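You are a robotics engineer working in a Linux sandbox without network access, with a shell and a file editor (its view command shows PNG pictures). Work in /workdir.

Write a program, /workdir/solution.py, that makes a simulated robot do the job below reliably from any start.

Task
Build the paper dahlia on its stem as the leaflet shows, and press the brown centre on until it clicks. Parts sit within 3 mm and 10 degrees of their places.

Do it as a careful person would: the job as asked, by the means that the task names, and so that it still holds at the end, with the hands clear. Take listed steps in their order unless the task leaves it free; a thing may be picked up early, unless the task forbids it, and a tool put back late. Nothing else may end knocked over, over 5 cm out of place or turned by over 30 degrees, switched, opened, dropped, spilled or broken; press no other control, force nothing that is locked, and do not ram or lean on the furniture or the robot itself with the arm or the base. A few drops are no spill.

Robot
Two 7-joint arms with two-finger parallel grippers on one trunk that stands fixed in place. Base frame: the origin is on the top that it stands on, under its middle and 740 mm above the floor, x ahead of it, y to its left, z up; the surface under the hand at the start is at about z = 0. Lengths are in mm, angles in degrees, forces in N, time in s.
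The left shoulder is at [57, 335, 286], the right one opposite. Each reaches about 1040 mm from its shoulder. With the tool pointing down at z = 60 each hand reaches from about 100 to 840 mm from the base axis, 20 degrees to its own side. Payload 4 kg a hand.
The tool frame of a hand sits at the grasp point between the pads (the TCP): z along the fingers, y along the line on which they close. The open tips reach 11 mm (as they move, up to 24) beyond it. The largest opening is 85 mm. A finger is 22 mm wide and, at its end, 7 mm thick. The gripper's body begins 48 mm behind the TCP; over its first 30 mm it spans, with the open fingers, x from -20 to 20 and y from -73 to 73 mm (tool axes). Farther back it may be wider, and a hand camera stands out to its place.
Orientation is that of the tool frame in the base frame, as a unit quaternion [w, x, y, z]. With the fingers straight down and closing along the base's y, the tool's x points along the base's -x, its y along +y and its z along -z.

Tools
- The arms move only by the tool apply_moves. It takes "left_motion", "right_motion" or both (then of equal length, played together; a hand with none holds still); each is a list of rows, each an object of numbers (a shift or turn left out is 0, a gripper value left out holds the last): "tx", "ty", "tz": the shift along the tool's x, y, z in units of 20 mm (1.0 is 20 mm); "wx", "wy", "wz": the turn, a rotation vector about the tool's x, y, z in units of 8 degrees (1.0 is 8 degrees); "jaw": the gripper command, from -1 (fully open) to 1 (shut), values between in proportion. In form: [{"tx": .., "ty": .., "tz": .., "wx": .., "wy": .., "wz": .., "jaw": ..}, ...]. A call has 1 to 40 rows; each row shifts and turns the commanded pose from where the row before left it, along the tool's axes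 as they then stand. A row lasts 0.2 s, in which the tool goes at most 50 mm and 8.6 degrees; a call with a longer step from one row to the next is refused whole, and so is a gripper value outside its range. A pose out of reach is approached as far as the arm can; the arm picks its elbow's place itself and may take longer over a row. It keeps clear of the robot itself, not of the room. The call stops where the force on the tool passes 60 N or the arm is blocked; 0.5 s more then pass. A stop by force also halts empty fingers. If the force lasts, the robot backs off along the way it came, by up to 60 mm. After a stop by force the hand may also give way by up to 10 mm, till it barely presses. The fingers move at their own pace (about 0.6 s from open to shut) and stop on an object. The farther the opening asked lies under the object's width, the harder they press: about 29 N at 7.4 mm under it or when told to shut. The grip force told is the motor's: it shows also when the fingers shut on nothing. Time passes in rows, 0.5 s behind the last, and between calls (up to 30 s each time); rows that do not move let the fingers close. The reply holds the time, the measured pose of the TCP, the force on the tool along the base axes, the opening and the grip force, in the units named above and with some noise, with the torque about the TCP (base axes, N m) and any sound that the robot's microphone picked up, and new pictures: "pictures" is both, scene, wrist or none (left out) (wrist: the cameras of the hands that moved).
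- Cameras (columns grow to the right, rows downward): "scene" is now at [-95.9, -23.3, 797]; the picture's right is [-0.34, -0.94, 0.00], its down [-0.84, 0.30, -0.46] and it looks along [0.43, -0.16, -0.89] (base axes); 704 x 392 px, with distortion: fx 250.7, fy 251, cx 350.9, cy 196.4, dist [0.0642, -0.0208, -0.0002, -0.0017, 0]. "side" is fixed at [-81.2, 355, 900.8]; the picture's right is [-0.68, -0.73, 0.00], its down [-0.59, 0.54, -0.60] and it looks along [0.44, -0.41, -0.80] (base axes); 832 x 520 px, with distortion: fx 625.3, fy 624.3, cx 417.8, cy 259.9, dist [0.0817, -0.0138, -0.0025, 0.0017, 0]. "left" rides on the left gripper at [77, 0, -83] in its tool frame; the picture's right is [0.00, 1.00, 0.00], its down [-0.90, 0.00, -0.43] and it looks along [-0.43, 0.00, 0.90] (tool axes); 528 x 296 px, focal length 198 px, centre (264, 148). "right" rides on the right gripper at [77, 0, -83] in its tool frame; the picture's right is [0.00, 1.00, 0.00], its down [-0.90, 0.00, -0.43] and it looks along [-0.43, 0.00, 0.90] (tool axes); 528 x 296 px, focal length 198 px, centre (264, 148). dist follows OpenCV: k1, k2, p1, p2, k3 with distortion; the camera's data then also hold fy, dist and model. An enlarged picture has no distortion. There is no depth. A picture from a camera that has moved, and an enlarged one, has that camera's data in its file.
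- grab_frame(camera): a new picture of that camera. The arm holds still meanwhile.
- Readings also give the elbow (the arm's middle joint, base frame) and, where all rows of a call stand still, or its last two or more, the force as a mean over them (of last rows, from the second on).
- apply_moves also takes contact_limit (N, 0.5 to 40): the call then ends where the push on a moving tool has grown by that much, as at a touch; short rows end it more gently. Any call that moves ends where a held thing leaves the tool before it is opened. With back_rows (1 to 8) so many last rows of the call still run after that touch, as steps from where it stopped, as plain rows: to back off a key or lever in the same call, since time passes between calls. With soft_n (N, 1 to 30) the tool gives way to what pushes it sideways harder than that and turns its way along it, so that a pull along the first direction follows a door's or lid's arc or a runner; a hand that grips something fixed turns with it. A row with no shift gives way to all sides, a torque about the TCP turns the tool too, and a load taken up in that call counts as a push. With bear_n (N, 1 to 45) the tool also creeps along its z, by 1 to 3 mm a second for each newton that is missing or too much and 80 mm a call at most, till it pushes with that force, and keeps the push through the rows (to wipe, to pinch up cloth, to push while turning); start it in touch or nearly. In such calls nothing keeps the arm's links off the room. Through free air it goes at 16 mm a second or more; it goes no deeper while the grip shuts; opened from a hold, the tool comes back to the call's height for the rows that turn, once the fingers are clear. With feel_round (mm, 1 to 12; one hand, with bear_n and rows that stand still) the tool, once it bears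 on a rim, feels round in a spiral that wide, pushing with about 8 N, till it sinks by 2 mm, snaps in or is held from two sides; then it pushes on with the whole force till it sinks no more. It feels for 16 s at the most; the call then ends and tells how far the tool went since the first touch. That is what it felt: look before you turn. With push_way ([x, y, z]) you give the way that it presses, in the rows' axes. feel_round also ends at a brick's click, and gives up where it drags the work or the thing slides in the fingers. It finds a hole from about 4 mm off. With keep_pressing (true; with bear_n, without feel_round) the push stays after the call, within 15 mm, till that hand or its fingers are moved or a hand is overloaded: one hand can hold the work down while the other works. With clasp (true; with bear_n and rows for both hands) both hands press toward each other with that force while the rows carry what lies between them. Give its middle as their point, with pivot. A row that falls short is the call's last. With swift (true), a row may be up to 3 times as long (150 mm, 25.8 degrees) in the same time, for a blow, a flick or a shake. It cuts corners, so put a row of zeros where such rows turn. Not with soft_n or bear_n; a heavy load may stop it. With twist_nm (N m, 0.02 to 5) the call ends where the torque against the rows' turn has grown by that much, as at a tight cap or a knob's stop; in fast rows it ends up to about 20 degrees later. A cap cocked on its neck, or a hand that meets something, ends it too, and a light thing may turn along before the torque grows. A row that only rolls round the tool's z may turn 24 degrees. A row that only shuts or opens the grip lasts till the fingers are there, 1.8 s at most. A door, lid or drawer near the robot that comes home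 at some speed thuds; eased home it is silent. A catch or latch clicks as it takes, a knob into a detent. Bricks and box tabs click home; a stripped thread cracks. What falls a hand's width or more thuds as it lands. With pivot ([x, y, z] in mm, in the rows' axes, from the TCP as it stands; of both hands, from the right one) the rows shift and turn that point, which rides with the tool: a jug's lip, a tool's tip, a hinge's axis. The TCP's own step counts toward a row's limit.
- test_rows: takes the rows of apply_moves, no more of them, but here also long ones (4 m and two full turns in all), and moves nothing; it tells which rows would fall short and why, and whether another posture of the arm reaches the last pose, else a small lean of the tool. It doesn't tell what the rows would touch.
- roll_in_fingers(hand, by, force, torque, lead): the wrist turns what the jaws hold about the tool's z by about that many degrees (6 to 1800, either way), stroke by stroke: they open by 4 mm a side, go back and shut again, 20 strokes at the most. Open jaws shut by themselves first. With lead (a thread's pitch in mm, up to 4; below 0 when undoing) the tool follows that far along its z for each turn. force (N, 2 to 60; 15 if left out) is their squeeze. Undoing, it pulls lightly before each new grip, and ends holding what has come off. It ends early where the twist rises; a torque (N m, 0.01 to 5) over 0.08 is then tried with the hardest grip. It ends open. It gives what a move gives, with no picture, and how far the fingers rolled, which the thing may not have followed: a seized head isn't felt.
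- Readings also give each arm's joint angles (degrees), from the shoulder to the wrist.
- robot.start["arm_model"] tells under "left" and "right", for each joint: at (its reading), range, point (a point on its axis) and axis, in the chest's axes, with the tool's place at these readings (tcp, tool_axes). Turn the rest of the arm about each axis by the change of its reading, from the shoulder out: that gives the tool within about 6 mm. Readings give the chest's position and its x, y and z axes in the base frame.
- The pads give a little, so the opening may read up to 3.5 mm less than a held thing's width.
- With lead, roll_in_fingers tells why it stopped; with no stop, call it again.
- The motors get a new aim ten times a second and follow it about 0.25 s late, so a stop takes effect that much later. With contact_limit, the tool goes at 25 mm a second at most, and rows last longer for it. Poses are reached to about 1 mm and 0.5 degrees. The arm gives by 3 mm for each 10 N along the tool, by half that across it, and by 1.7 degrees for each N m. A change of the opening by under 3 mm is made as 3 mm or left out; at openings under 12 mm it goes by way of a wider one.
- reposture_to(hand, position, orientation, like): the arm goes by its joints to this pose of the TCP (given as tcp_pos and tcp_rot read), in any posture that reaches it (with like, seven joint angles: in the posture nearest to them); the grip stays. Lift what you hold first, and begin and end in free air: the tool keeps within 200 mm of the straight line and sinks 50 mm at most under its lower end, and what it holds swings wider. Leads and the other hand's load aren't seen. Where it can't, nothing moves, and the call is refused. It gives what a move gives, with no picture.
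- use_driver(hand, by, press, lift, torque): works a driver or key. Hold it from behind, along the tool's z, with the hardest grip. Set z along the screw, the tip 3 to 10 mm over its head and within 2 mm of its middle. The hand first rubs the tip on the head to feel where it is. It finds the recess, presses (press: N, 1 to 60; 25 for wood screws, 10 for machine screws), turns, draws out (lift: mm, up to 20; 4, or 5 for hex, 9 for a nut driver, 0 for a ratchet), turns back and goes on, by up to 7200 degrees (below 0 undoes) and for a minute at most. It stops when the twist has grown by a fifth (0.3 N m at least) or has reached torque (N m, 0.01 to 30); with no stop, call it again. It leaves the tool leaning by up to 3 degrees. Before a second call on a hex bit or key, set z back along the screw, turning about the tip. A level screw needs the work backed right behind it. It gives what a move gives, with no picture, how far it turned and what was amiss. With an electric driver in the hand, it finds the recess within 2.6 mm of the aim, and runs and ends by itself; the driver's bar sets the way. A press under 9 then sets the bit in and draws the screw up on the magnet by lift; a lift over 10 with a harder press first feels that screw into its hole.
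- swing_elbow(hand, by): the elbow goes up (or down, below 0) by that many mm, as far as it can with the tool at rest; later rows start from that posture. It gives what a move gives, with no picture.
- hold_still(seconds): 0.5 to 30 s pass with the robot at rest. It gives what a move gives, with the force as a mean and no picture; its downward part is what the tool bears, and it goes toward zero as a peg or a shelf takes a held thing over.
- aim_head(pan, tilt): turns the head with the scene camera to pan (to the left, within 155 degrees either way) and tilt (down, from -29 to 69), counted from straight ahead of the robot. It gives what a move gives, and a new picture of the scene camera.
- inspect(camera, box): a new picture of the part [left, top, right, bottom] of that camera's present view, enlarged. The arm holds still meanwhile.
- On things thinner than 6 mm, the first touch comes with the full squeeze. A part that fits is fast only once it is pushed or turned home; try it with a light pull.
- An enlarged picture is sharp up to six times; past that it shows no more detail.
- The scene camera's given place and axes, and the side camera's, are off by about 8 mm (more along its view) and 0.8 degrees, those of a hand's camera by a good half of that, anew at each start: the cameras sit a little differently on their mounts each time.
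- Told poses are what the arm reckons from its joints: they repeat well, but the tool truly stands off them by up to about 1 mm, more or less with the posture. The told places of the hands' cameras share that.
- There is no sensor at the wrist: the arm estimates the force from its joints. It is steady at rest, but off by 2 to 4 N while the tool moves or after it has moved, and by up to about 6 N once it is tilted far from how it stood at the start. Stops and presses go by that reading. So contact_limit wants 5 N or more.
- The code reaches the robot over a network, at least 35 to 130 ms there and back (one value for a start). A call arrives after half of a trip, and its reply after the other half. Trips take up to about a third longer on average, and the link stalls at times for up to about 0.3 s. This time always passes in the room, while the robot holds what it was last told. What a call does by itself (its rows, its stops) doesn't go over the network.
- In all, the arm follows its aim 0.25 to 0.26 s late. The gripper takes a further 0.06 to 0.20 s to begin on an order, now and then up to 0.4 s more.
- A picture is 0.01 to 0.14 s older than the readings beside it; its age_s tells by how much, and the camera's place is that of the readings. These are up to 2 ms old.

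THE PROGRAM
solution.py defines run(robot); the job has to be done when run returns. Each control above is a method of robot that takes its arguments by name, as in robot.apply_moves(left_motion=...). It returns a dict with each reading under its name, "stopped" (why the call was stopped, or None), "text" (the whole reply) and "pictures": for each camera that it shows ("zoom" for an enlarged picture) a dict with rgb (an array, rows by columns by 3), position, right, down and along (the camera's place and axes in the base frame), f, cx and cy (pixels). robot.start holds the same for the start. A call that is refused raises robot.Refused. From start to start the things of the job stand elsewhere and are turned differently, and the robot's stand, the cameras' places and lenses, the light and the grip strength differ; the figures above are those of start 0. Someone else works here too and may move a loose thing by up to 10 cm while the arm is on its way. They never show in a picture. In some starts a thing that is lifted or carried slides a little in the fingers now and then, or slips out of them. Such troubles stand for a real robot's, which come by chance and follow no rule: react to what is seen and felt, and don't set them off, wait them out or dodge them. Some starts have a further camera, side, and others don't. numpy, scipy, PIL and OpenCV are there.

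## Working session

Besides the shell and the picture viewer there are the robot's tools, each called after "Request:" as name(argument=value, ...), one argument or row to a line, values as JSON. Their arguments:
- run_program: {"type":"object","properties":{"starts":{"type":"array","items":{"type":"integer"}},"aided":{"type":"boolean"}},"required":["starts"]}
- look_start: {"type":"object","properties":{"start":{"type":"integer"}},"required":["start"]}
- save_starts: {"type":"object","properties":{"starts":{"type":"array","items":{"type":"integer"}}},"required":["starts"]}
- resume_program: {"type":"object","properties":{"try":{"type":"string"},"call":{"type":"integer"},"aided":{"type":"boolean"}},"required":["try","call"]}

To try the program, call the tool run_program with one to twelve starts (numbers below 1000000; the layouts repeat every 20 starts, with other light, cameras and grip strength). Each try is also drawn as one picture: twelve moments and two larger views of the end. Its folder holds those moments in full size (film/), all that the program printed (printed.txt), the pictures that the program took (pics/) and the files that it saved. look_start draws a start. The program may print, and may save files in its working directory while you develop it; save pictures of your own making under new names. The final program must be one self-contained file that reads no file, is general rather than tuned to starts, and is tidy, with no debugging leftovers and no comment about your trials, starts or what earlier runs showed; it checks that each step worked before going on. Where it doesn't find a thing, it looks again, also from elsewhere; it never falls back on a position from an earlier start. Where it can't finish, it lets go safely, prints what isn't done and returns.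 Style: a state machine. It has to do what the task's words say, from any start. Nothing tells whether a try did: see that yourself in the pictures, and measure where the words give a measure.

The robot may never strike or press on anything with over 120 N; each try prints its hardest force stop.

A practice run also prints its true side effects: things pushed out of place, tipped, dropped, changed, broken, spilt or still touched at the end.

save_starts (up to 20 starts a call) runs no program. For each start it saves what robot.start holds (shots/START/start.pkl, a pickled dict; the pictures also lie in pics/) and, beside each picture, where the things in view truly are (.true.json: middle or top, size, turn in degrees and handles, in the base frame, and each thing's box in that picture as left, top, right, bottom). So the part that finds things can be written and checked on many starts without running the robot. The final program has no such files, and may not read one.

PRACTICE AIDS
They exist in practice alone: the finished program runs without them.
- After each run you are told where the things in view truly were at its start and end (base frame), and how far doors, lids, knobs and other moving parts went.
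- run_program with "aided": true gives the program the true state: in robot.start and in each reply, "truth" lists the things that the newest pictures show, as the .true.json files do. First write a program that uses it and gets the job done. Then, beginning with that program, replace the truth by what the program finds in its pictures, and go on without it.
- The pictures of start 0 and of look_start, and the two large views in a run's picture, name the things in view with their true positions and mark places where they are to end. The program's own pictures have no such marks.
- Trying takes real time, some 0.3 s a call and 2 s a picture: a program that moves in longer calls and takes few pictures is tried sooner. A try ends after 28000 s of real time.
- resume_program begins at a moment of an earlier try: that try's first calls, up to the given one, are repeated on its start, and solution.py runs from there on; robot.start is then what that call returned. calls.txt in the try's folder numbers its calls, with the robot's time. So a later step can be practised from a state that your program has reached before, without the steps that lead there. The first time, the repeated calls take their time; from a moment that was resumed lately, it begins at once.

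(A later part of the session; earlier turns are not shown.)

```bash
cd /workdir && cat src/c_room.py src/d_arm.py
```

```text
# ---------------------------------------------------------------------------------------------
# The table
# ---------------------------------------------------------------------------------------------

class Setback(Exception):
    """A step has not worked."""


class TopView:
    """A view redrawn as a map of the table."""

    PITCH = 2.0
    GRID = np.stack(np.meshgrid(np.arange(40, 700, PITCH), np.arange(-640, 640, PITCH), MAT_TOP,
                                indexing='ij'), -1)[:, :, 0]

    def __init__(self, view):
        pixels = view.project(self.GRID)
        self.shown = view.shows(pixels)
        self.hsv = cv2.cvtColor(sample(view.image, pixels) / 255, cv2.COLOR_RGB2HSV)
        self.whiteness = self.hsv[..., 2] * (1 - self.hsv[..., 1])

    def patches(self, mask, gap, speck):
        """The points of each patch, largest first, with gaps closed and specks removed."""
        def disc(size):
            return cv2.getStructuringElement(cv2.MORPH_ELLIPSE, (int(size / self.PITCH) | 1,) * 2)

        mask = cv2.morphologyEx((mask & self.shown).astype(np.uint8), cv2.MORPH_CLOSE, disc(gap))
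        count, labels = cv2.connectedComponents(cv2.morphologyEx(mask, cv2.MORPH_OPEN, disc(speck)))
        return sorted((self.GRID[labels == k] for k in range(1, count)), key=len, reverse=True)

    def whiteness_near(self, point):
        return np.percentile(self.whiteness[norm(self.GRID - point) < 55], 85)

    def sightings(self, part):
        """The places where this part may lie, the likeliest first."""
        def oddness(patch):
            return abs(np.log(len(patch) * self.PITCH ** 2 / (2.8 * part.radius ** 2)))

        patches = self.patches(coloured(self.hsv, part.colour), gap=0.4 * part.radius, speck=10)
        return [patch.mean(0) + part.middle for patch in sorted(patches, key=oddness) if oddness(patch) < 1.6]


class Room:
    """Where the mat, the stand, the leaflet and the parts are."""

    ROBOT_POSTS = (((57, 335), 50, 0, 335), ((57, -335), 50, 0, 335), ((0, 0), 60, 0, 800))

    def __init__(self, view):
        top = TopView(view)
        self.mat, self.mat_reach = self.find_mat(top)
        self.stand = self.find_stand(top, view)
        self.leaflet, self.leaflet_reach = self.find_leaflet(top)
        self.built, self.loose = [], {}

    @staticmethod
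    def find_mat(top):
        patches = top.patches(coloured(top.hsv, MAT_GREEN), gap=20, speck=30)
        if not patches:
            raise Setback('the mat is not in sight')
        middle, sides, angle = cv2.minAreaRect(patches[0][:, :2].astype(np.float32))
        to_the_right = wrap(angle + 90 * (sides[1] > sides[0]) + 90, 180) - 90
        return Pose([*middle, MAT_TOP]).spun(to_the_right), np.sort(sides)[::-1] / 2

    def find_stand(self, top, view):
        """The stand is the green thing over a pale foot. It stands square on the mat."""
        greens = [patch.mean(0) for patch in top.patches(coloured(top.hsv, LEAF_GREEN), 30, 10)]
        greens = [point for point in greens if self.mat_margin(point) > 0]
        leaves = max(greens, key=top.whiteness_near, default=None)
        if leaves is None or top.whiteness_near(leaves) < 1.3 * np.median(top.whiteness):
            raise Setback('the stand is not in sight')
        ray = leaves - view.camera.at
        under = leaves + ray * [1, 1, 0] * LEAVES[:, 2].mean() / ray[2]
        return scan_edges(view, stand_edges, Pose(under, self.mat.axes), 30, 2)

    def find_leaflet(self, top):
        """The pose of the middle of the leaflet's lower edge, and half its width."""
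        level = (top.whiteness_near(self.stand.at) + np.median(top.whiteness)) / 2
        paper = (top.whiteness > level) & (top.hsv[..., 1] < 0.3) & (top.GRID[..., 0] > self.stand.at[0] + 100)
        patches = top.patches(paper, gap=30, speck=20)
        if not patches:
            raise Setback('the leaflet is not in sight')
        sheet = patches[0]
        sides = sheet[sheet[:, 0] < sheet[:, 0].min() + 40, 1]
        lanes = np.unique(sides)[10:-10]
        fronts = np.array([sheet[sheet[:, 1] == lane, 0].min() for lane in lanes])
        half = len(lanes) // 2
        slope = np.median((fronts[-half:] - fronts[:half]) / (lanes[-half:] - lanes[:half]))
        middle = [np.median(fronts - slope * (lanes - lanes.mean())), lanes.mean(), 0]
        return Pose(middle).spun(-np.degrees(np.arctan(slope))), np.ptp(sides) / 2

    def move_stand_to(self, place):
        """Corrects the map by the stand's place as the hand cameras have measured it."""
        shift = place - self.stand.at
        self.stand, self.mat, self.leaflet = (pose.shifted(shift) for pose in (self.stand, self.mat, self.leaflet))

    def mat_margin(self, point):
        return (self.mat_reach - np.abs(self.mat.inverse()(point)[:2])).min()

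    def seat(self, part):
        return self.stand.shifted(UP * (COLLAR_TOP + HUB_HEIGHT * LEAFLET_ORDER.index(part)))

    def flower_radius(self):
        return max([norm(LEAVES[:, :2]).max()] + [part.radius for part in self.built])

    def leaflet_body(self):
        corners = product((-self.leaflet_reach - 10, self.leaflet_reach + 10), (0, LEAFLET_HEIGHT + 10))
        return self.leaflet([(LEAFLET_SLOPE * height, side, height) for side, height in corners])

    def flower_bodies(self):
        stem = solid(((COLLAR_RADIUS, 0), (COLLAR_RADIUS, COLLAR_TOP), (5, PIN_TOP)))
        parts = [self.seat(part)(1.08 * part.points) for part in self.built]
        return [self.stand(stem), self.stand(LEAVES)] + parts

    def clearance(self, centres, radii, flower=True):
        """The least gap between these balls and what stands on the table or belongs to the robot."""
        posts = list(self.ROBOT_POSTS)
        posts += [(point[:2], part.radius + 5, 0, MAT_TOP + part.height) for part, point in self.loose.items()]
        if flower:
            axis, floor = self.stand.at[:2], self.stand.at[2]
            posts += [(axis, 68, 0, floor + LEAVES[:, 2].max()), (axis, COLLAR_RADIUS, 0, floor + PIN_TOP)]
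            posts += [(axis, part.radius, self.seat(part).at[2], self.seat(part).at[2] + part.height)
                      for part in self.built]
        gaps = []
        for axis, radius, low, high in posts:
            aside = np.maximum(norm(centres[..., :2] - axis) - radius, 0)
            gaps.append(np.hypot(aside, centres[..., 2] - np.clip(centres[..., 2], low, high)))
        x, y, z = np.moveaxis(self.leaflet.inverse()(centres), -1, 0)
        outside = [(LEAFLET_SLOPE * z - x) / np.hypot(1, LEAFLET_SLOPE), np.abs(y) - self.leaflet_reach,
                   z - LEAFLET_HEIGHT]
        gaps.append(norm(np.maximum(np.stack(outside, -1), 0)))
        return (np.min(gaps, 0) - radii).min(-1)


# ---------------------------------------------------------------------------------------------
# The arms
#
# A hand's pose has its origin at the TCP, z towards the wrist and y along the closing line.
# ---------------------------------------------------------------------------------------------

WIDE_OPEN = 85.0
TRAVEL_HEIGHT = 230.0
WRIST = np.array([0, 0, 309.4])
WRIST_RANGE = (252.0, 724.0)
HAND_CAMERA = Pose((-77, 0, 83), turn(0, 154.5, 0) @ turn(0, 0, 90))
HAND_FOCAL, HAND_PICTURE = 198.0, np.array([528, 296])
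HAND_BALLS = np.array([(0, -40, 62, 26), (0, 40, 62, 26), (-82, -10, 92, 25), (-82, 10, 92, 25),
                       (-55, -25, 175, 30), (-55, 25, 175, 30), *product([0], [0], range(110, 340, 45), [48])])


def finger_length(opening):
    """How far the fingertips reach beyond the TCP."""
    return np.interp(opening, (19, 25, 40, 55, 70, 85), (24, 23.8, 22.6, 20, 16.2, 10.8))


def finger_bodies(opening):
    """Convex bodies around the fingers and their links."""
    tip, pad = -finger_length(opening), opening / 2
    finger = [(12, pad, tip - 1), (12, pad + 9, tip - 1), (10, pad + 17, tip + 6),
              (13, pad, tip + 40), (15, pad + 26, tip + 40)]
    links = [(20, pad, tip + 34), (20, pad + 26, tip + 34), (22, 5, 62), (22, 0.45 * pad + 58, 50)]
    return [np.vstack([np.multiply(body, (front, side, 1)) for front in (1, -1)])
            for body in (finger, links) for side in (1, -1)]


class Arm:
    """One arm. mount corrects its camera's pose, and bias is how far off it reckons the stem to be."""

    def __init__(self, robot, side):
        self.robot, self.side = robot, side
        self.sign = 1 if side == 'left' else -1
        self.shoulder = np.array([57, 335 * self.sign, 286])
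        self.rest = Pose((400, 500 * self.sign, 420)).spun(70 * self.sign)
        self.mount = np.zeros(6)
        self.bias = np.zeros(3)
        self.sounds = ''
        self.note(robot.start)

    def note(self, reply):
        w, *vector = reply[f'{self.side}_tcp_rot']
        angle = np.degrees(2 * np.arctan2(norm(vector), w))
        self.pose = Pose(reply[f'{self.side}_tcp_pos'], turn(*angle * unit(np.array(vector))) @ FINGERS_DOWN)
        self.opening = reply[f'{self.side}_width']
        self.last_joint = reply[f'{self.side}_joint angles'][-1]
        self.sounds += str(reply.get('heard', ''))

    def heading(self, pose):
        return bearing(pose(WRIST) - self.shoulder)

    def winding(self, pose):
        """How far the wrist is rolled from the end of its range: 0 to 360."""
        return self.sign * (pose.yaw - self.heading(pose)) % 360

    def wound(self, at, winding):
        """The upright hand at this place, with the wrist rolled that far."""
        return Pose(at).spun(self.heading(Pose(at)) + self.sign * winding)

    def slack(self, pose):
        """How far the wrist is from being too near the shoulder or too far from it."""
        distance = norm(pose(WRIST) - self.shoulder)
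        return min(distance - WRIST_RANGE[0], WRIST_RANGE[1] - distance)

    def rows(self, goals, step, angle):
        """Rows that lead through the goals and roll the wrist the way that its range allows."""
        here, rows = self.pose, []
        guess = self.heading(here) + self.sign * (180 - self.last_joint)
        yaw = guess + wrap(here.yaw - guess)
        for goal in goals:
            roll = wrap(goal.yaw - yaw)
            if abs(roll) > 30:
                roll = self.heading(goal) + self.sign * self.winding(goal) - yaw
            start, lean, shift = here.at, lean_to(here.axis), goal.at - here.at
            tip = lean_to(goal.axis) - lean
            count = int(max(norm(shift) / step, (abs(roll) + norm(tip)) / angle)) + 1
            for share in np.arange(1, count + 1) / count:
                there = Pose(start + share * shift, turn(*lean + share * tip)).spun(yaw + share * roll)
                change = here.inverse() @ there
                numbers = [*FINGERS_DOWN @ change.at / 20, *FINGERS_DOWN @ turn_vector(change.axes) / 8]
                rows.append(dict(zip(('tx', 'ty', 'tz', 'wx', 'wy', 'wz'), map(float, numbers))))
                here = there
            yaw += roll
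        return rows

    def play(self, rows, **limits):
        """Returns why the rows were stopped, or None."""
        for first in range(0, len(rows), 40):
            reply = self.robot.apply_moves(**{f'{self.side}_motion': rows[first:first + 40]}, **limits)
            self.note(reply)
            if reply['stopped']:
                return reply['stopped']
        return None

    def reaches(self, *goals):
        reply = self.robot.test_rows(**{f'{self.side}_motion': self.rows(goals, 150, 40)})
        return 'short' not in reply['text']

    def go(self, *goals, step=45):
        stopped = self.play(self.rows(goals, step, 8))
        if stopped:
            raise Setback(f'the {self.side} arm was stopped: {stopped}')
        error = self.pose.inverse() @ goals[-1]
        if norm(error.at) > 25 or norm(turn_vector(error.axes)) > 10:
            raise Setback(f'the {self.side} arm fell short')

    def travel(self, goal, step=45):
        """Goes to a goal at travel height or above, rising to that height first."""
        rise = [self.pose.raised_to(TRAVEL_HEIGHT)] if self.pose.at[2] < TRAVEL_HEIGHT - 10 else []
        self.go(*rise, goal, step=step)

    def park(self):
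        if norm(self.pose.at - self.rest.at) > 30:
            self.travel(self.rest)

    def settle(self, goal):
        """Creeps up on a nearby goal, against the friction of the joints."""
        for _ in range(6):
            error = goal.at - self.pose.at
            if norm(error) < 0.45 and norm(turn_vector(goal.axes @ self.pose.axes.T)) < 0.6:
                return
            self.go(goal.shifted(-0.25 * error * (norm(error) < 2)), step=10)

    def feel(self, shift, limit=6):
        """Shifts the hand gently and returns how much of the way a touch has left undone."""
        goal, way, left = self.pose.shifted(shift), unit(shift), np.inf
        for _ in range(4):
            stopped = self.play(self.rows([goal], 2, 2), contact_limit=limit)
            before, left = left, (goal.at - self.pose.at) @ way
            if not stopped or left < 2.5 or before - left < 1:
                break
            self.go(self.pose.shifted(-3 * way))
        return left

    def set_opening(self, opening):
        if abs(opening - self.opening) > 2:
            self.play([{'jaw': float(1 - 2 * opening / WIDE_OPEN)}])

    def holds(self, part):
        return part.grip.shut + 1.2 < self.opening < part.grip.width + 3

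    def look(self, point=None, radius=None, hidden=()):
        """A view from the hand's camera, enlarged around the point if there is one."""
        self.note(self.robot.hold_still(seconds=0.5))
        if point is None:
            picture = self.robot.grab_frame(camera=self.side)['pictures'][self.side]
        else:
            x, y, depth = (self.pose @ HAND_CAMERA).inverse()(point)
            middle = np.clip(HAND_PICTURE / 2 + HAND_FOCAL * np.array([x, y]) / depth, 0, HAND_PICTURE)
            half = max(HAND_FOCAL * radius / depth, 25)
            box = np.clip([middle - half, middle + half], 0, HAND_PICTURE).round().astype(int)
            picture = self.robot.inspect(camera=self.side, box=box.ravel().tolist())['pictures']['zoom']
        fingers = [self.pose(body) for body in finger_bodies(self.opening)]
        return View(picture, self.mount, [*hidden, *fingers])
```

```bash
cd /workdir && cat src/e_job.py
```

```text
# ---------------------------------------------------------------------------------------------
# The job
# ---------------------------------------------------------------------------------------------

class State(Enum):
    SURVEY = auto()
    CALIBRATE = auto()
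    FIND = auto()
    EXAMINE = auto()
    GRASP = auto()
    LIFT = auto()
    SET_DOWN = auto()
    ALIGN = auto()
    THREAD = auto()
    SEAT = auto()
    VERIFY = auto()
    REGRIP = auto()
    PRESS = auto()
    RECOVER = auto()
    DONE = auto()
    GIVEN_UP = auto()


MOST_SETBACKS = 12
GOOD_SHARE, SURE_SHARE = 0.62, 0.8
MOST_SKEW = 14.0
MOST_LEAN = 58.0
MOST_MISTURN = 4.0
WORKING_WINDING = 100.0
BACK_OFF = 45.0
GRASP_SKEWS = (0, 4, 8, 12, 16, 20, 25, 30, 35, 40, 45, 50, 60, 75, 90)
PRESSES = (25, 32, 40)
CALIBRATION_SHOTS = ((85, (0, 0, 40)), (45, (50, 0, 60)), (85, (0, 60, 60)), (85, (0, -60, 60)),
                     (130, (0, 0, 40)), (175, (50, 0, 100)), (225, (0, 0, 40)))
SEARCH_SHOTS = ((260, 420, 150), (300, 150, 240), (380, 170, 120), (200, 60, 60))


def grasp_of(part, spin, skew):
    """The hand's pose in the part's frame: spun about its axis and skewed about the closing line."""
    grip = part.grip
    pinch = Pose(UP * grip.pinch, turn(0, 0, spin) @ turn(0, skew, 0))
    return pinch @ Pose(UP * (finger_length(grip.width) - grip.bite))


def way_down(hand, direction):
    """From travel height to the hand's pose, the last stretch against this direction."""
    before = hand.shifted(BACK_OFF * direction)
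    return before.raised_to(max(TRAVEL_HEIGHT, before.at[2])), before, hand


class Builder:
    """The state machine. Each state is a method that returns the next state.

    found is the pose in which the present part was last seen lying, held its pose in the hand.
    """

    def __init__(self, robot):
        self.robot = robot
        self.arms = [Arm(robot, 'left'), Arm(robot, 'right')]
        self.room = None
        self.calibrated = False
        self.scene_shift = np.zeros(3)
        self.todo = list(LEAFLET_ORDER)
        self.setbacks = 0
        self.misses = 0
        self.leads = iter(())
        self.found = None
        self.held = None

    @property
    def part(self):
        return self.todo[0]

    def run(self):
        state = State.SURVEY
        while state not in (State.DONE, State.GIVEN_UP):
            try:
                state = getattr(self, state.name.lower())()
            except (Setback, self.robot.Refused) as setback:
                print(f'{self.part.name}, {state.name.lower()}: {setback}')
                self.setbacks += 1
                state = State.RECOVER
            if self.setbacks > MOST_SETBACKS:
                state = State.GIVEN_UP
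        self.withdraw()
        if state is State.DONE:
            print('The dahlia is built and its centre has clicked on.')
        else:
            print('Not done: ' + ', '.join(part.name for part in self.todo))

    # States ------------------------------------------------------------------------------------

    def survey(self):
        self.room = Room(self.look_from_head())
        return State.CALIBRATE

    def calibrate(self):
        """Each hand looks at the stem from several sides, to learn its place and its camera's mount."""
        rough, places = self.room.stand, []
        for arm in self.arms:
            self.use(arm)
            arm.mount = np.zeros(6)
            arm.travel(arm.wound(rough(UP * (PIN_TOP + 150)), 85))
            views = [arm.look(rough(UP * 95), 110)]
            rough = scan_edges(views[0], stand_edges, rough, 36, 2)
            for winding, shift in CALIBRATION_SHOTS:
                arm.go(arm.wound(rough(UP * PIN_TOP), winding) @ Pose(shift))
                views.append(arm.look(rough(UP * (PIN_TOP - 25)), 35))
            arm.mount, rough, share = calibrate(views, rough)
            if share < 0.45:
                raise Setback('the views of the stem do not agree')
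            places.append(rough.at)
        if norm(places[0] - places[1]) > 6:
            raise Setback('the hands do not agree on the place of the stem')
        middle = np.mean(places, 0)
        for arm, place in zip(self.arms, places):
            arm.bias = place - middle
        self.scene_shift = middle - self.room.stand.at
        self.room.move_stand_to(middle)
        self.calibrated = True
        return State.FIND

    def find(self):
        top = TopView(self.look_from_head(self.fixtures()))
        others = {part: top.sightings(part) for part in self.todo[1:]}
        self.room.loose = {part: places[0] for part, places in others.items() if places}
        self.leads = self.search(top)
        return State.EXAMINE

    def examine(self):
        """Measures the part from two sides at the next place where it may be."""
        lead = next(self.leads, None)
        if lead is None:
            raise Setback('it is nowhere in sight')
        hands = self.choose(self.viewpoints(lead))
        if not hands:
            return State.EXAMINE
        hidden = self.fixtures() if lead[2] < COLLAR_TOP else self.lookalikes()
        self.arm.set_opening(WIDE_OPEN)
        views = []
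        for hand in hands:
            self.arm.travel(hand)
            views.append(self.arm.look(lead, self.part.radius + 25, hidden))
        self.found, share = locate(self.part, views, lead)
        if share < GOOD_SHARE:
            return State.EXAMINE
        return State.VERIFY if self.on_stem(self.found) else State.GRASP

    def grasp(self):
        """Hovers over the part, sees it once more, and feels its way down onto it."""
        way = self.choose(self.grasp_options())
        if not way:
            raise Setback('no hand can get at it')
        arm, part, grasp = self.arm, self.part, self.found.inverse() @ way[-1]
        arm.set_opening(part.grip.opened)
        arm.go(*way[:-1])

        view = arm.look(self.found(part.middle), part.radius + 12)
        guesses = [self.found.shifted([x, y, 0]) for x, y in product((-3, 0, 3), repeat=2)]
        pose, share = match(part, [view], guesses)
        if share < GOOD_SHARE:
            raise Setback('it has moved')

        hand = self.spun_like(pose, self.found) @ grasp
        arm.settle(hand.shifted(BACK_OFF * hand.axis))
        if arm.feel(hand.shifted(8 * hand.axis).at - arm.pose.at) > 3:
            raise Setback('something is in the way of the fingers')
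        self.close_on(pose, hand)
        return State.LIFT

    def lift(self):
        arm = self.arm
        way = [arm.pose.shifted(UP * 55)]
        outward = (self.found.at - self.room.stand.at) * [1, 1, 0]
        overhang = self.room.flower_radius() + self.part.radius + 12 - norm(outward)
        if overhang > 0 and self.found.at[2] < COLLAR_TOP:
            way = [arm.pose.shifted(UP * 20), arm.pose.shifted(UP * 30 + overhang * unit(outward))]
        arm.go(*way, step=12)
        arm.go(arm.pose.raised_to(max(TRAVEL_HEIGHT, arm.pose.at[2])), step=30)
        self.measure_held()
        return State.SET_DOWN if self.held.tilt > MOST_SKEW else State.ALIGN

    def set_down(self):
        """Puts a badly held part on a free spot of the mat, from where it can be taken straight."""
        self.setbacks += 1
        way = self.choose(self.set_down_options())
        if not way:
            raise Setback('there is no place to put it down')
        self.arm.go(*way[:-1], step=25)
        self.arm.feel(way[-1].at - UP - self.arm.pose.at, limit=5)
        self.let_go()
        return State.FIND

    def align(self):
        """Brings the hole over the pin's tip, with the petals pointing as the leaflet shows."""
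        arm = self.arm
        dodge = turn(0, 0, 120 * self.misses) @ [1.5 * (self.misses > 1), 0, 0]
        over = self.room.stand(UP * (PIN_TOP + 10)) + arm.bias + dodge
        hand = self.hand_for(over, arm.wound(over, WORKING_WINDING))
        arm.travel(hand.raised_to(max(TRAVEL_HEIGHT, hand.at[2] + 20)), step=30)
        for _ in range(6):
            arm.settle(self.hand_for(over, arm.pose))
            pose = self.measure_held()
            if self.held.tilt > MOST_SKEW + 6:
                return State.SET_DOWN
            if norm((pose.at - over)[:2]) < 0.7 and pose.tilt < 2 and abs(self.misturn(pose)) < 2:
                return State.THREAD
        raise Setback('it does not come to rest over the pin')

    def thread(self):
        arm, seat = self.arm, self.room.seat(self.part)
        left = arm.feel(UP * (seat.at[2] + 4 - (arm.pose @ self.held).at[2]), limit=8)
        self.check_held()
        if left > 4:
            self.misses += 1
            raise Setback('it does not slide down the pin')
        return State.SEAT

    def seat(self):
        """Turns the part true just above its seat, lowers it and lets go."""
        arm, seat = self.arm, self.room.seat(self.part)
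        for _ in range(3):
            self.found = self.measure_held()
            if abs(self.misturn(self.found)) < 1.5:
                break
            arm.go(arm.pose.turned(-UP * self.misturn(self.found), self.found.at), step=2)
        arm.feel(UP * (seat.at[2] - 0.5 - self.found.at[2]))
        self.let_go()
        return State.VERIFY

    def verify(self):
        """Sees from above that the part sits at its height and points the right way."""
        arm, part, seat = self.arm, self.part, self.room.seat(self.part)
        arm.travel(arm.wound(seat.at + UP * 150, WORKING_WINDING))
        arm.set_opening(WIDE_OPEN)
        view = arm.look(seat(part.middle), part.radius + 15)
        guesses = [seat.shifted(arm.bias).spun(spin) for spin in np.arange(0, part.period, 6)]
        self.found, share = match(part, [view], [self.found, *guesses])
        if share < GOOD_SHARE or not self.on_stem(self.found):
            raise Setback('it is not on the stem')
        too_high = self.found.at[2] > seat.at[2] + (2.5 if part.is_ring else 5)
        if too_high or abs(self.misturn(self.found)) > MOST_MISTURN:
            return State.REGRIP
        if part is CENTRE and not self.heard_click():
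            return State.PRESS
        self.room.built.append(self.todo.pop(0))
        self.setbacks = self.misses = 0
        return State.FIND if self.todo else State.DONE

    def regrip(self):
        """Takes hold again of a part that sits too high on the stem or is turned wrongly."""
        self.setbacks += 1
        arm = self.arm
        hand = Pose(self.found.at + grasp_of(self.part, 0, 0).at, arm.pose.axes)
        arm.set_opening(self.part.grip.opened)
        arm.settle(hand.raised_to(self.room.stand.at[2] + PIN_TOP + BACK_OFF + 15))
        if arm.feel(hand.shifted(8 * UP).at - arm.pose.at) > 3:
            raise Setback('something is in the way of the fingers')
        self.close_on(self.found, hand)
        return State.THREAD

    def press(self):
        """Presses on the top of the centre with the shut fingertips until it clicks."""
        arm = self.arm
        arm.set_opening(0)
        arm.settle(Pose(self.found(UP * (CENTRE.height + finger_length(0) + 8)), arm.pose.axes))
        arm.feel(-11 * UP)
        for force in PRESSES:
            if not self.heard_click():
                arm.play([{'tz': 0.0}] * 6, bear_n=force)
        arm.go(arm.pose.shifted(UP * BACK_OFF), step=10)
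        if not self.heard_click():
            raise Setback('it has not clicked')
        return State.VERIFY

    def recover(self):
        """Gets the hand clear and picks the job up where it stands."""
        arm = self.arm
        if self.held is not None and arm.holds(self.part):
            arm.go(arm.pose.raised_to(max(TRAVEL_HEIGHT, arm.pose.at[2])), step=8)
            return State.ALIGN if self.setbacks % 4 else State.SET_DOWN
        self.held = None
        if arm.pose.at[2] < TRAVEL_HEIGHT - 10:
            arm.go(arm.pose.shifted(BACK_OFF * arm.pose.axis), step=10)
        return State.FIND if self.calibrated else State.SURVEY

    def withdraw(self):
        """Gets clear, puts down what is still held, and parks both arms."""
        steps = [self.recover] if self.todo else []
        if self.held is not None and self.arm.holds(self.part):
            steps.append(self.set_down)
        for step in steps + [arm.park for arm in self.arms]:
            try:
                step()
            except (Setback, self.robot.Refused) as setback:
                print(f'While withdrawing: {setback}')

    # Looking -----------------------------------------------------------------------------------

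    def look_from_head(self, hidden=()):
        for arm in self.arms:
            arm.park()
        pan = (0, 12, -12)[self.setbacks % 3]
        whole = View(self.robot.aim_head(pan=pan, tilt=60)['pictures']['scene'])
        middle, half = whole.project(np.array([330, 0, 0])), whole.focal * [0.85, 0.45]
        box = np.clip([middle - half, middle + half], 0, whole.size).round().astype(int)
        picture = self.robot.inspect(camera='scene', box=box.ravel().tolist())['pictures']['zoom']
        return View(picture, np.append(self.scene_shift @ whole.camera.axes, np.zeros(3)), hidden)

    def fixtures(self):
        """The bodies that no loose part on the table can be seen through."""
        return [self.room.leaflet_body(), *self.room.flower_bodies()]

    def lookalikes(self):
        """The bodies that share a colour with the part."""
        leaves = [self.room.stand(LEAVES)] if self.part is CALYX else []
        return [self.room.leaflet_body(), *leaves]

    def search(self, top):
        """Yields places to examine: those seen from the head, the flower, those seen from the hands."""
        yield from top.sightings(self.part)[:3]
        yield self.room.seat(self.part)(UP * 20)
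        for arm, (x, y, winding) in product(self.arms, SEARCH_SHOTS):
            self.use(arm).travel(arm.wound((x, y * arm.sign, 320), winding))
            arm.set_opening(WIDE_OPEN)
            yield from TopView(arm.look(hidden=self.fixtures())).sightings(self.part)[:2]

    def measure_held(self):
        """Sees how the part sits in the fingers, and returns its pose."""
        arm, part = self.arm, self.part
        self.check_held()
        view = arm.look((arm.pose @ self.held)(part.middle), part.radius + 15)
        self.check_held()

        def guesses(slides, skews, spins):
            pinch = self.held(UP * part.grip.pinch)
            return [arm.pose @ self.held.turned([0, skew, 0], pinch).shifted([slide, 0, 0]).spun(spin)
                    for slide, skew, spin in product(slides, skews, spins if part.is_ring else [0])]

        fit = match(part, [view], guesses([0], (0, -6, 6), (0, -7, 7)))
        if fit[1] < SURE_SHARE:
            wider = guesses((-4, 4), (0, -10, 10, -22, 22), np.arange(0, part.period, 10))
            fit = max(fit, match(part, [view], wider), key=lambda fit: fit[1])
        pose, share = fit
        if share < GOOD_SHARE:
            raise Setback('it is not in the fingers as it should be')
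        self.held = arm.pose.inverse() @ pose
        return pose

    def on_stem(self, pose):
        x, y, z = self.room.stand.inverse()(pose.at)
        return np.hypot(x, y) < 5 and COLLAR_TOP - 5 < z < PIN_TOP and pose.tilt < 15

    def misturn(self, pose):
        return wrap(pose.yaw - self.room.stand.yaw, self.part.period)

    def spun_like(self, pose, other):
        """The same pose of the part, spun about its axis to be as near to the other as can be."""
        spin = (pose.inverse() @ other).yaw
        return pose.spun(spin - wrap(spin, self.part.period))

    def heard_click(self):
        return any(word in arm.sounds for arm in self.arms for word in ('click', 'snap'))

    # Handling ----------------------------------------------------------------------------------

    def use(self, arm):
        if arm is not self.arm:
            self.arm.park()
            self.arm = arm
        return arm

    def close_on(self, pose, hand):
        """Feels the last few mm down to the hand's pose, and grips the part that lies at pose."""
        arm, grip = self.arm, self.part.grip
        arm.settle(hand.shifted(8 * hand.axis))
        if arm.feel(-8 * hand.axis, limit=5) > grip.bite:
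            raise Setback('the fingers do not get deep enough')
        arm.set_opening(grip.shut)
        if not arm.holds(self.part):
            arm.set_opening(grip.opened)
            raise Setback('the fingers have not closed on it')
        self.held = arm.pose.inverse() @ pose

    def check_held(self):
        if not self.arm.holds(self.part):
            raise Setback('it has left the fingers')

    def let_go(self):
        arm, grip = self.arm, self.part.grip
        arm.set_opening(min(grip.opened, grip.width + 7))
        self.held = None
        arm.go(arm.pose.shifted(BACK_OFF * arm.pose.axis), step=8)

    def hand_for(self, place, like):
        """The hand's pose, as near in turn to like as can be, that holds the part true at a place."""
        return self.spun_like(Pose(place, self.room.stand.axes), like @ self.held) @ self.held.inverse()

    # Planning: each option is a cost, an arm and a way of hand poses ---------------------------

    def viewpoints(self, lead):
        """Pairs of poses over a place, for a hand that can also get down there and sees past the flower."""
        above = [*lead[:2], max(TRAVEL_HEIGHT, lead[2] + 110)]
        for arm, winding in product(self.arms, range(50, 240, 20)):
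            hands = [arm.wound(above, winding + more) for more in (0, 80)]
            cameras = np.array([hand(HAND_CAMERA.at) for hand in hands])
            outlook = min(norm((cameras - self.room.stand.at)[:, :2]).min(), 220)
            cramped = np.clip(25 - arm.slack(Pose(lead + UP * 20)), 0, 30)
            yield 0.1 * (cramped - outlook), arm, hands

    def grasp_options(self):
        part, pose = self.part, self.found
        level_pinch = bearing(np.cross(UP, pose.axis) @ pose.axes) - 90 if pose.tilt > 3 else 0
        floor = pose(part.points)[:, 2].min()
        fingers = np.vstack(finger_bodies(part.grip.width)[:2])
        skews = sorted({way * skew for skew in GRASP_SKEWS for way in (1, -1)
                        if skew <= 20 or part.grip.pinch > HUB_HEIGHT})
        for spin, skew in product(range(0, 360, 15), skews):
            hand = pose @ grasp_of(part, level_pinch + spin, skew)
            if hand(fingers)[:, 2].min() > floor - 2:
                for arm in self.arms:
                    yield abs(skew) + 10 * (abs(skew) > MOST_SKEW), arm, way_down(hand, hand.axis)

    def set_down_options(self):
        """Best upright, else on its side with the fingers level, else however it hangs."""
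        part, room, held = self.part, self.room, self.held
        attitudes = [(0, held.inverse()), (200, Pose())]
        if not part.is_ring:
            skew = np.degrees(np.arctan2(held.axis[0], held.axis[2]))
            attitudes.append((100, Pose(axes=turn(0, np.copysign(90, skew) - skew, 0))))
        for x, y in product(range(-300, 301, 50), range(-100, 101, 50)):
            spot = room.mat((x, y, 0))
            gap = room.clearance(np.array([spot + UP * 20, spot + UP * 110]), part.radius)
            if gap < 15 or room.mat_margin(spot) < 30 or norm(spot - room.stand.at) < 150:
                continue
            cost = 0.02 * norm((spot - self.arm.pose.at)[:2]) + 0.1 * max(60 - gap, 0)
            cost += 0.3 * max(30 - max(arm.slack(Pose(spot + UP * 30)) for arm in self.arms), 0)
            for (extra, attitude), spin in product(attitudes, range(0, 360, 20)):
                hand = Pose().spun(spin) @ attitude
                points = (hand @ held)(part.points)
                under = [*points[:, :2].mean(0), points[:, 2].min()]
                yield cost + extra, self.arm, way_down(hand.shifted(spot - under), UP)

    def awkwardness(self, arm, way):
        """What it costs that a way runs close to things or to the limits of the arm."""
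        slack, winding = min(arm.slack(hand) for hand in way), arm.winding(way[-1])
        if slack < 0 or not 40 < winding < 320 or way[-1].tilt > MOST_LEAN:
            return np.inf
        balls = np.array([hand(HAND_BALLS[:, :3]) for hand in way])
        centres = np.vstack([np.linspace(*ends, 5) for ends in zip(balls, balls[1:])])
        gap = min(self.room.clearance(centres, HAND_BALLS[:, 3]).min(),
                  (centres[..., 2] - HAND_BALLS[:, 3]).min() - MAT_TOP)
        if gap < 4:
            return np.inf
        return (0.25 * max(30 - gap, 0) + 0.1 * max(25 - slack, 0) + 0.01 * abs(winding - 150)
                + 0.004 * norm(way[-1].at - arm.shoulder))

    def choose(self, options):
        """Takes the arm of the cheapest way that is clear and in reach, and returns that way."""
        queue = [(cost, index, False, arm, way) for index, (cost, arm, way) in enumerate(options)]
        heapq.heapify(queue)
        refused = []
        while queue and queue[0][0] < np.inf and len(refused) < 40:
            cost, index, rated, arm, way = heapq.heappop(queue)
            wrist = way[-1](WRIST)
            if not rated:
                heapq.heappush(queue, (cost + self.awkwardness(arm, way), index, True, arm, way))
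            elif not any(arm is other and norm(wrist - place) < 12 for other, place in refused):
                if self.use(arm).reaches(*way, *way[-2::-1]):
                    return way
                refused.append((arm, wrist))
        return None


def run(robot):
    Builder(robot).run()
```

```bash
cd /workdir && cat src/dev.py build.sh
```

```text
# ======== development only ========
import time as _time, pickle as _pickle
np.set_printoptions(precision=1, suppress=True, linewidth=200)
_T = {'truth': {}, 't': 0, 'n': 0, 'calls': 0, 'state': '', 'b': None}
_NAMES = {CENTRE.name: 'flower centre'}
class _Spy:
    def __init__(s, r): s._r = r; s.start = r.start; s.Refused = r.Refused
    def __getattr__(s, n):
        f = getattr(s._r, n)
        def g(**k):
            o = f(**k); _T['calls'] += 1
            for t in o.get('truth') or []: _T['truth'][t['name']] = t
            _T['t'] = o.get('time', _T['t'])
            if n == 'test_rows' and 'short' in o['text']: print('     test_rows:', o['text'][:230])
            if o.get('stopped') or o.get('heard') or 'short' in o['text'] and n != 'test_rows':
                h = 'left' if 'left_motion' in k else 'right' if 'right_motion' in k else _T['b'].arm.side
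                why = (o.get('stopped') or '').replace('the force on the tool changed by as much as was asked', 'touch').split(';')[0]
                print('     #%d t=%s %s stopped=%s heard=%s' % (_T['calls'], _T['t'], n, why[:150], o.get('heard')), o.get(h + '_tcp_pos'), o.get(h + '_ft_force'), 'w', o.get(h + '_width'), [l[:200] for l in o['text'].split('\n') if 'short' in l])
            return o
        return g
def _tr(part):
    t = _T['truth'].get(_NAMES.get(part.name, part.name))
    return '' if not t else ' TRUE c%s yaw %s tilt %s z%s' % (t['centre'], t['yaw'], t['tilt'], t['foot_top_z'])
def _ps(p): return 'at%s lean%s yaw %.1f' % (p.at, lean_to(p.axis)[:2], p.yaw)
_vinit = View.__init__
def _vi(self, picture, mount=np.zeros(6), hidden=()):
    _vinit(self, picture, mount, hidden); self.args = ({k: v for k, v in picture.items() if k != 'rgb'}, mount, hidden); self.rgb = np.asarray(picture['rgb'], np.uint8)
View.__init__ = _vi
def _save(views, part, pose, extra):
    ims = []
    for view in views:
        im = (255 * (view.image / 255) ** .65).astype(np.uint8)[:, :, ::-1].copy()
        cv2.drawContours(im, cv2.findContours((view.usable < .5).astype(np.uint8), cv2.RETR_LIST, cv2.CHAIN_APPROX_NONE)[0], -1, (255, 0, 0), 1)
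        for p in view.project(pose(part_edges(part)(view, pose)[0])): cv2.circle(im, tuple(int(x) for x in np.round(np.clip(p, -1e4, 1e4) * 4)), 3, (255, 255, 0), -1, shift=2)
        ims.append(im)
    _T['n'] += 1; name = 'd%03d_%s_%s' % (_T['n'], _T['state'], part.name.split()[0])
    cv2.imwrite(name + '.jpg', np.vstack(ims), [cv2.IMWRITE_JPEG_QUALITY, 90])
    _pickle.dump(dict(views=[(cv2.imencode('.png', v.rgb)[1], *v.args) for v in views], part=part.name, pose=(pose.at, pose.axes), hand=(_T['b'].arm.pose.at, _T['b'].arm.pose.axes),
                      truth=_T['truth'].get(_NAMES.get(part.name, part.name)), **extra), open(name + '.pkl', 'wb'))
_match = match
def match(part, views, guesses, *a):
    p, s = _match(part, views, guesses, *a); _save(views, part, p, dict(guess=(guesses[0].at, guesses[0].axes), share=s)); b = _T['b']
    print('   d%03d %.2f' % (_T['n'], s), _ps(p), '| rel ' + _ps(b.arm.pose.inverse() @ p) + ' w %s' % b.arm.opening if b.held is not None else '', _tr(part))
    return p, s
_cal = calibrate
def calibrate(views, rough):
    m, s, sh = _cal(views, rough); print('   mount', np.round(m, 2).tolist(), 'stand', np.round(s.at, 2).tolist(), 'from', rough.at, 'share %.2f' % sh); return m, s, sh
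_choose = Builder.choose
def _ch(self, options):
    t0 = _time.process_time(); way = _choose(self, options); arm = self.arm
    if way: print('   choose', arm.side, _ps(way[-1]), 'wind %.0f slack %.0f' % (arm.winding(way[-1]), arm.slack(way[-1])), 'skew %.0f' % (self.found.inverse() @ way[-1]).tilt if _T['state'] == 'grasp' else '', '%.1fs' % (_time.process_time() - t0))
    else: print('   choose: none')
    return way
Builder.choose = _ch
_feel = Arm.feel
def _fe(self, shift, limit=6):
    left = _feel(self, shift, limit); print('   feel', shift, 'left %.1f' % left, self.pose.at); return left
Arm.feel = _fe
def _wrap_state(name):
    f = getattr(Builder, name)
    def g(self):
        _T['state'] = name; _T['b'] = self; print('[%s] %s #%d t=%s %s' % (name, self.part.name, _T['calls'], _T['t'], self.arm.side)); r = f(self)
        if name == 'survey': print('   mat', _ps(self.room.mat), self.room.mat_reach, 'stand', self.room.stand.at, 'leaflet', _ps(self.room.leaflet), self.room.leaflet_reach)
        return r
    setattr(Builder, name, g)
for _s in State:
    if hasattr(Builder, _s.name.lower()): _wrap_state(_s.name.lower())
def run(robot):
    Builder(_Spy(robot)).run()
cd /workdir; cat src/a_geometry.py src/b_vision.py src/c_room.py src/d_arm.py src/e_job.py > main.py
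if [ "$1" = final ]; then cp main.py solution.py; else cat main.py src/dev.py "$@" > solution.py; fi
```

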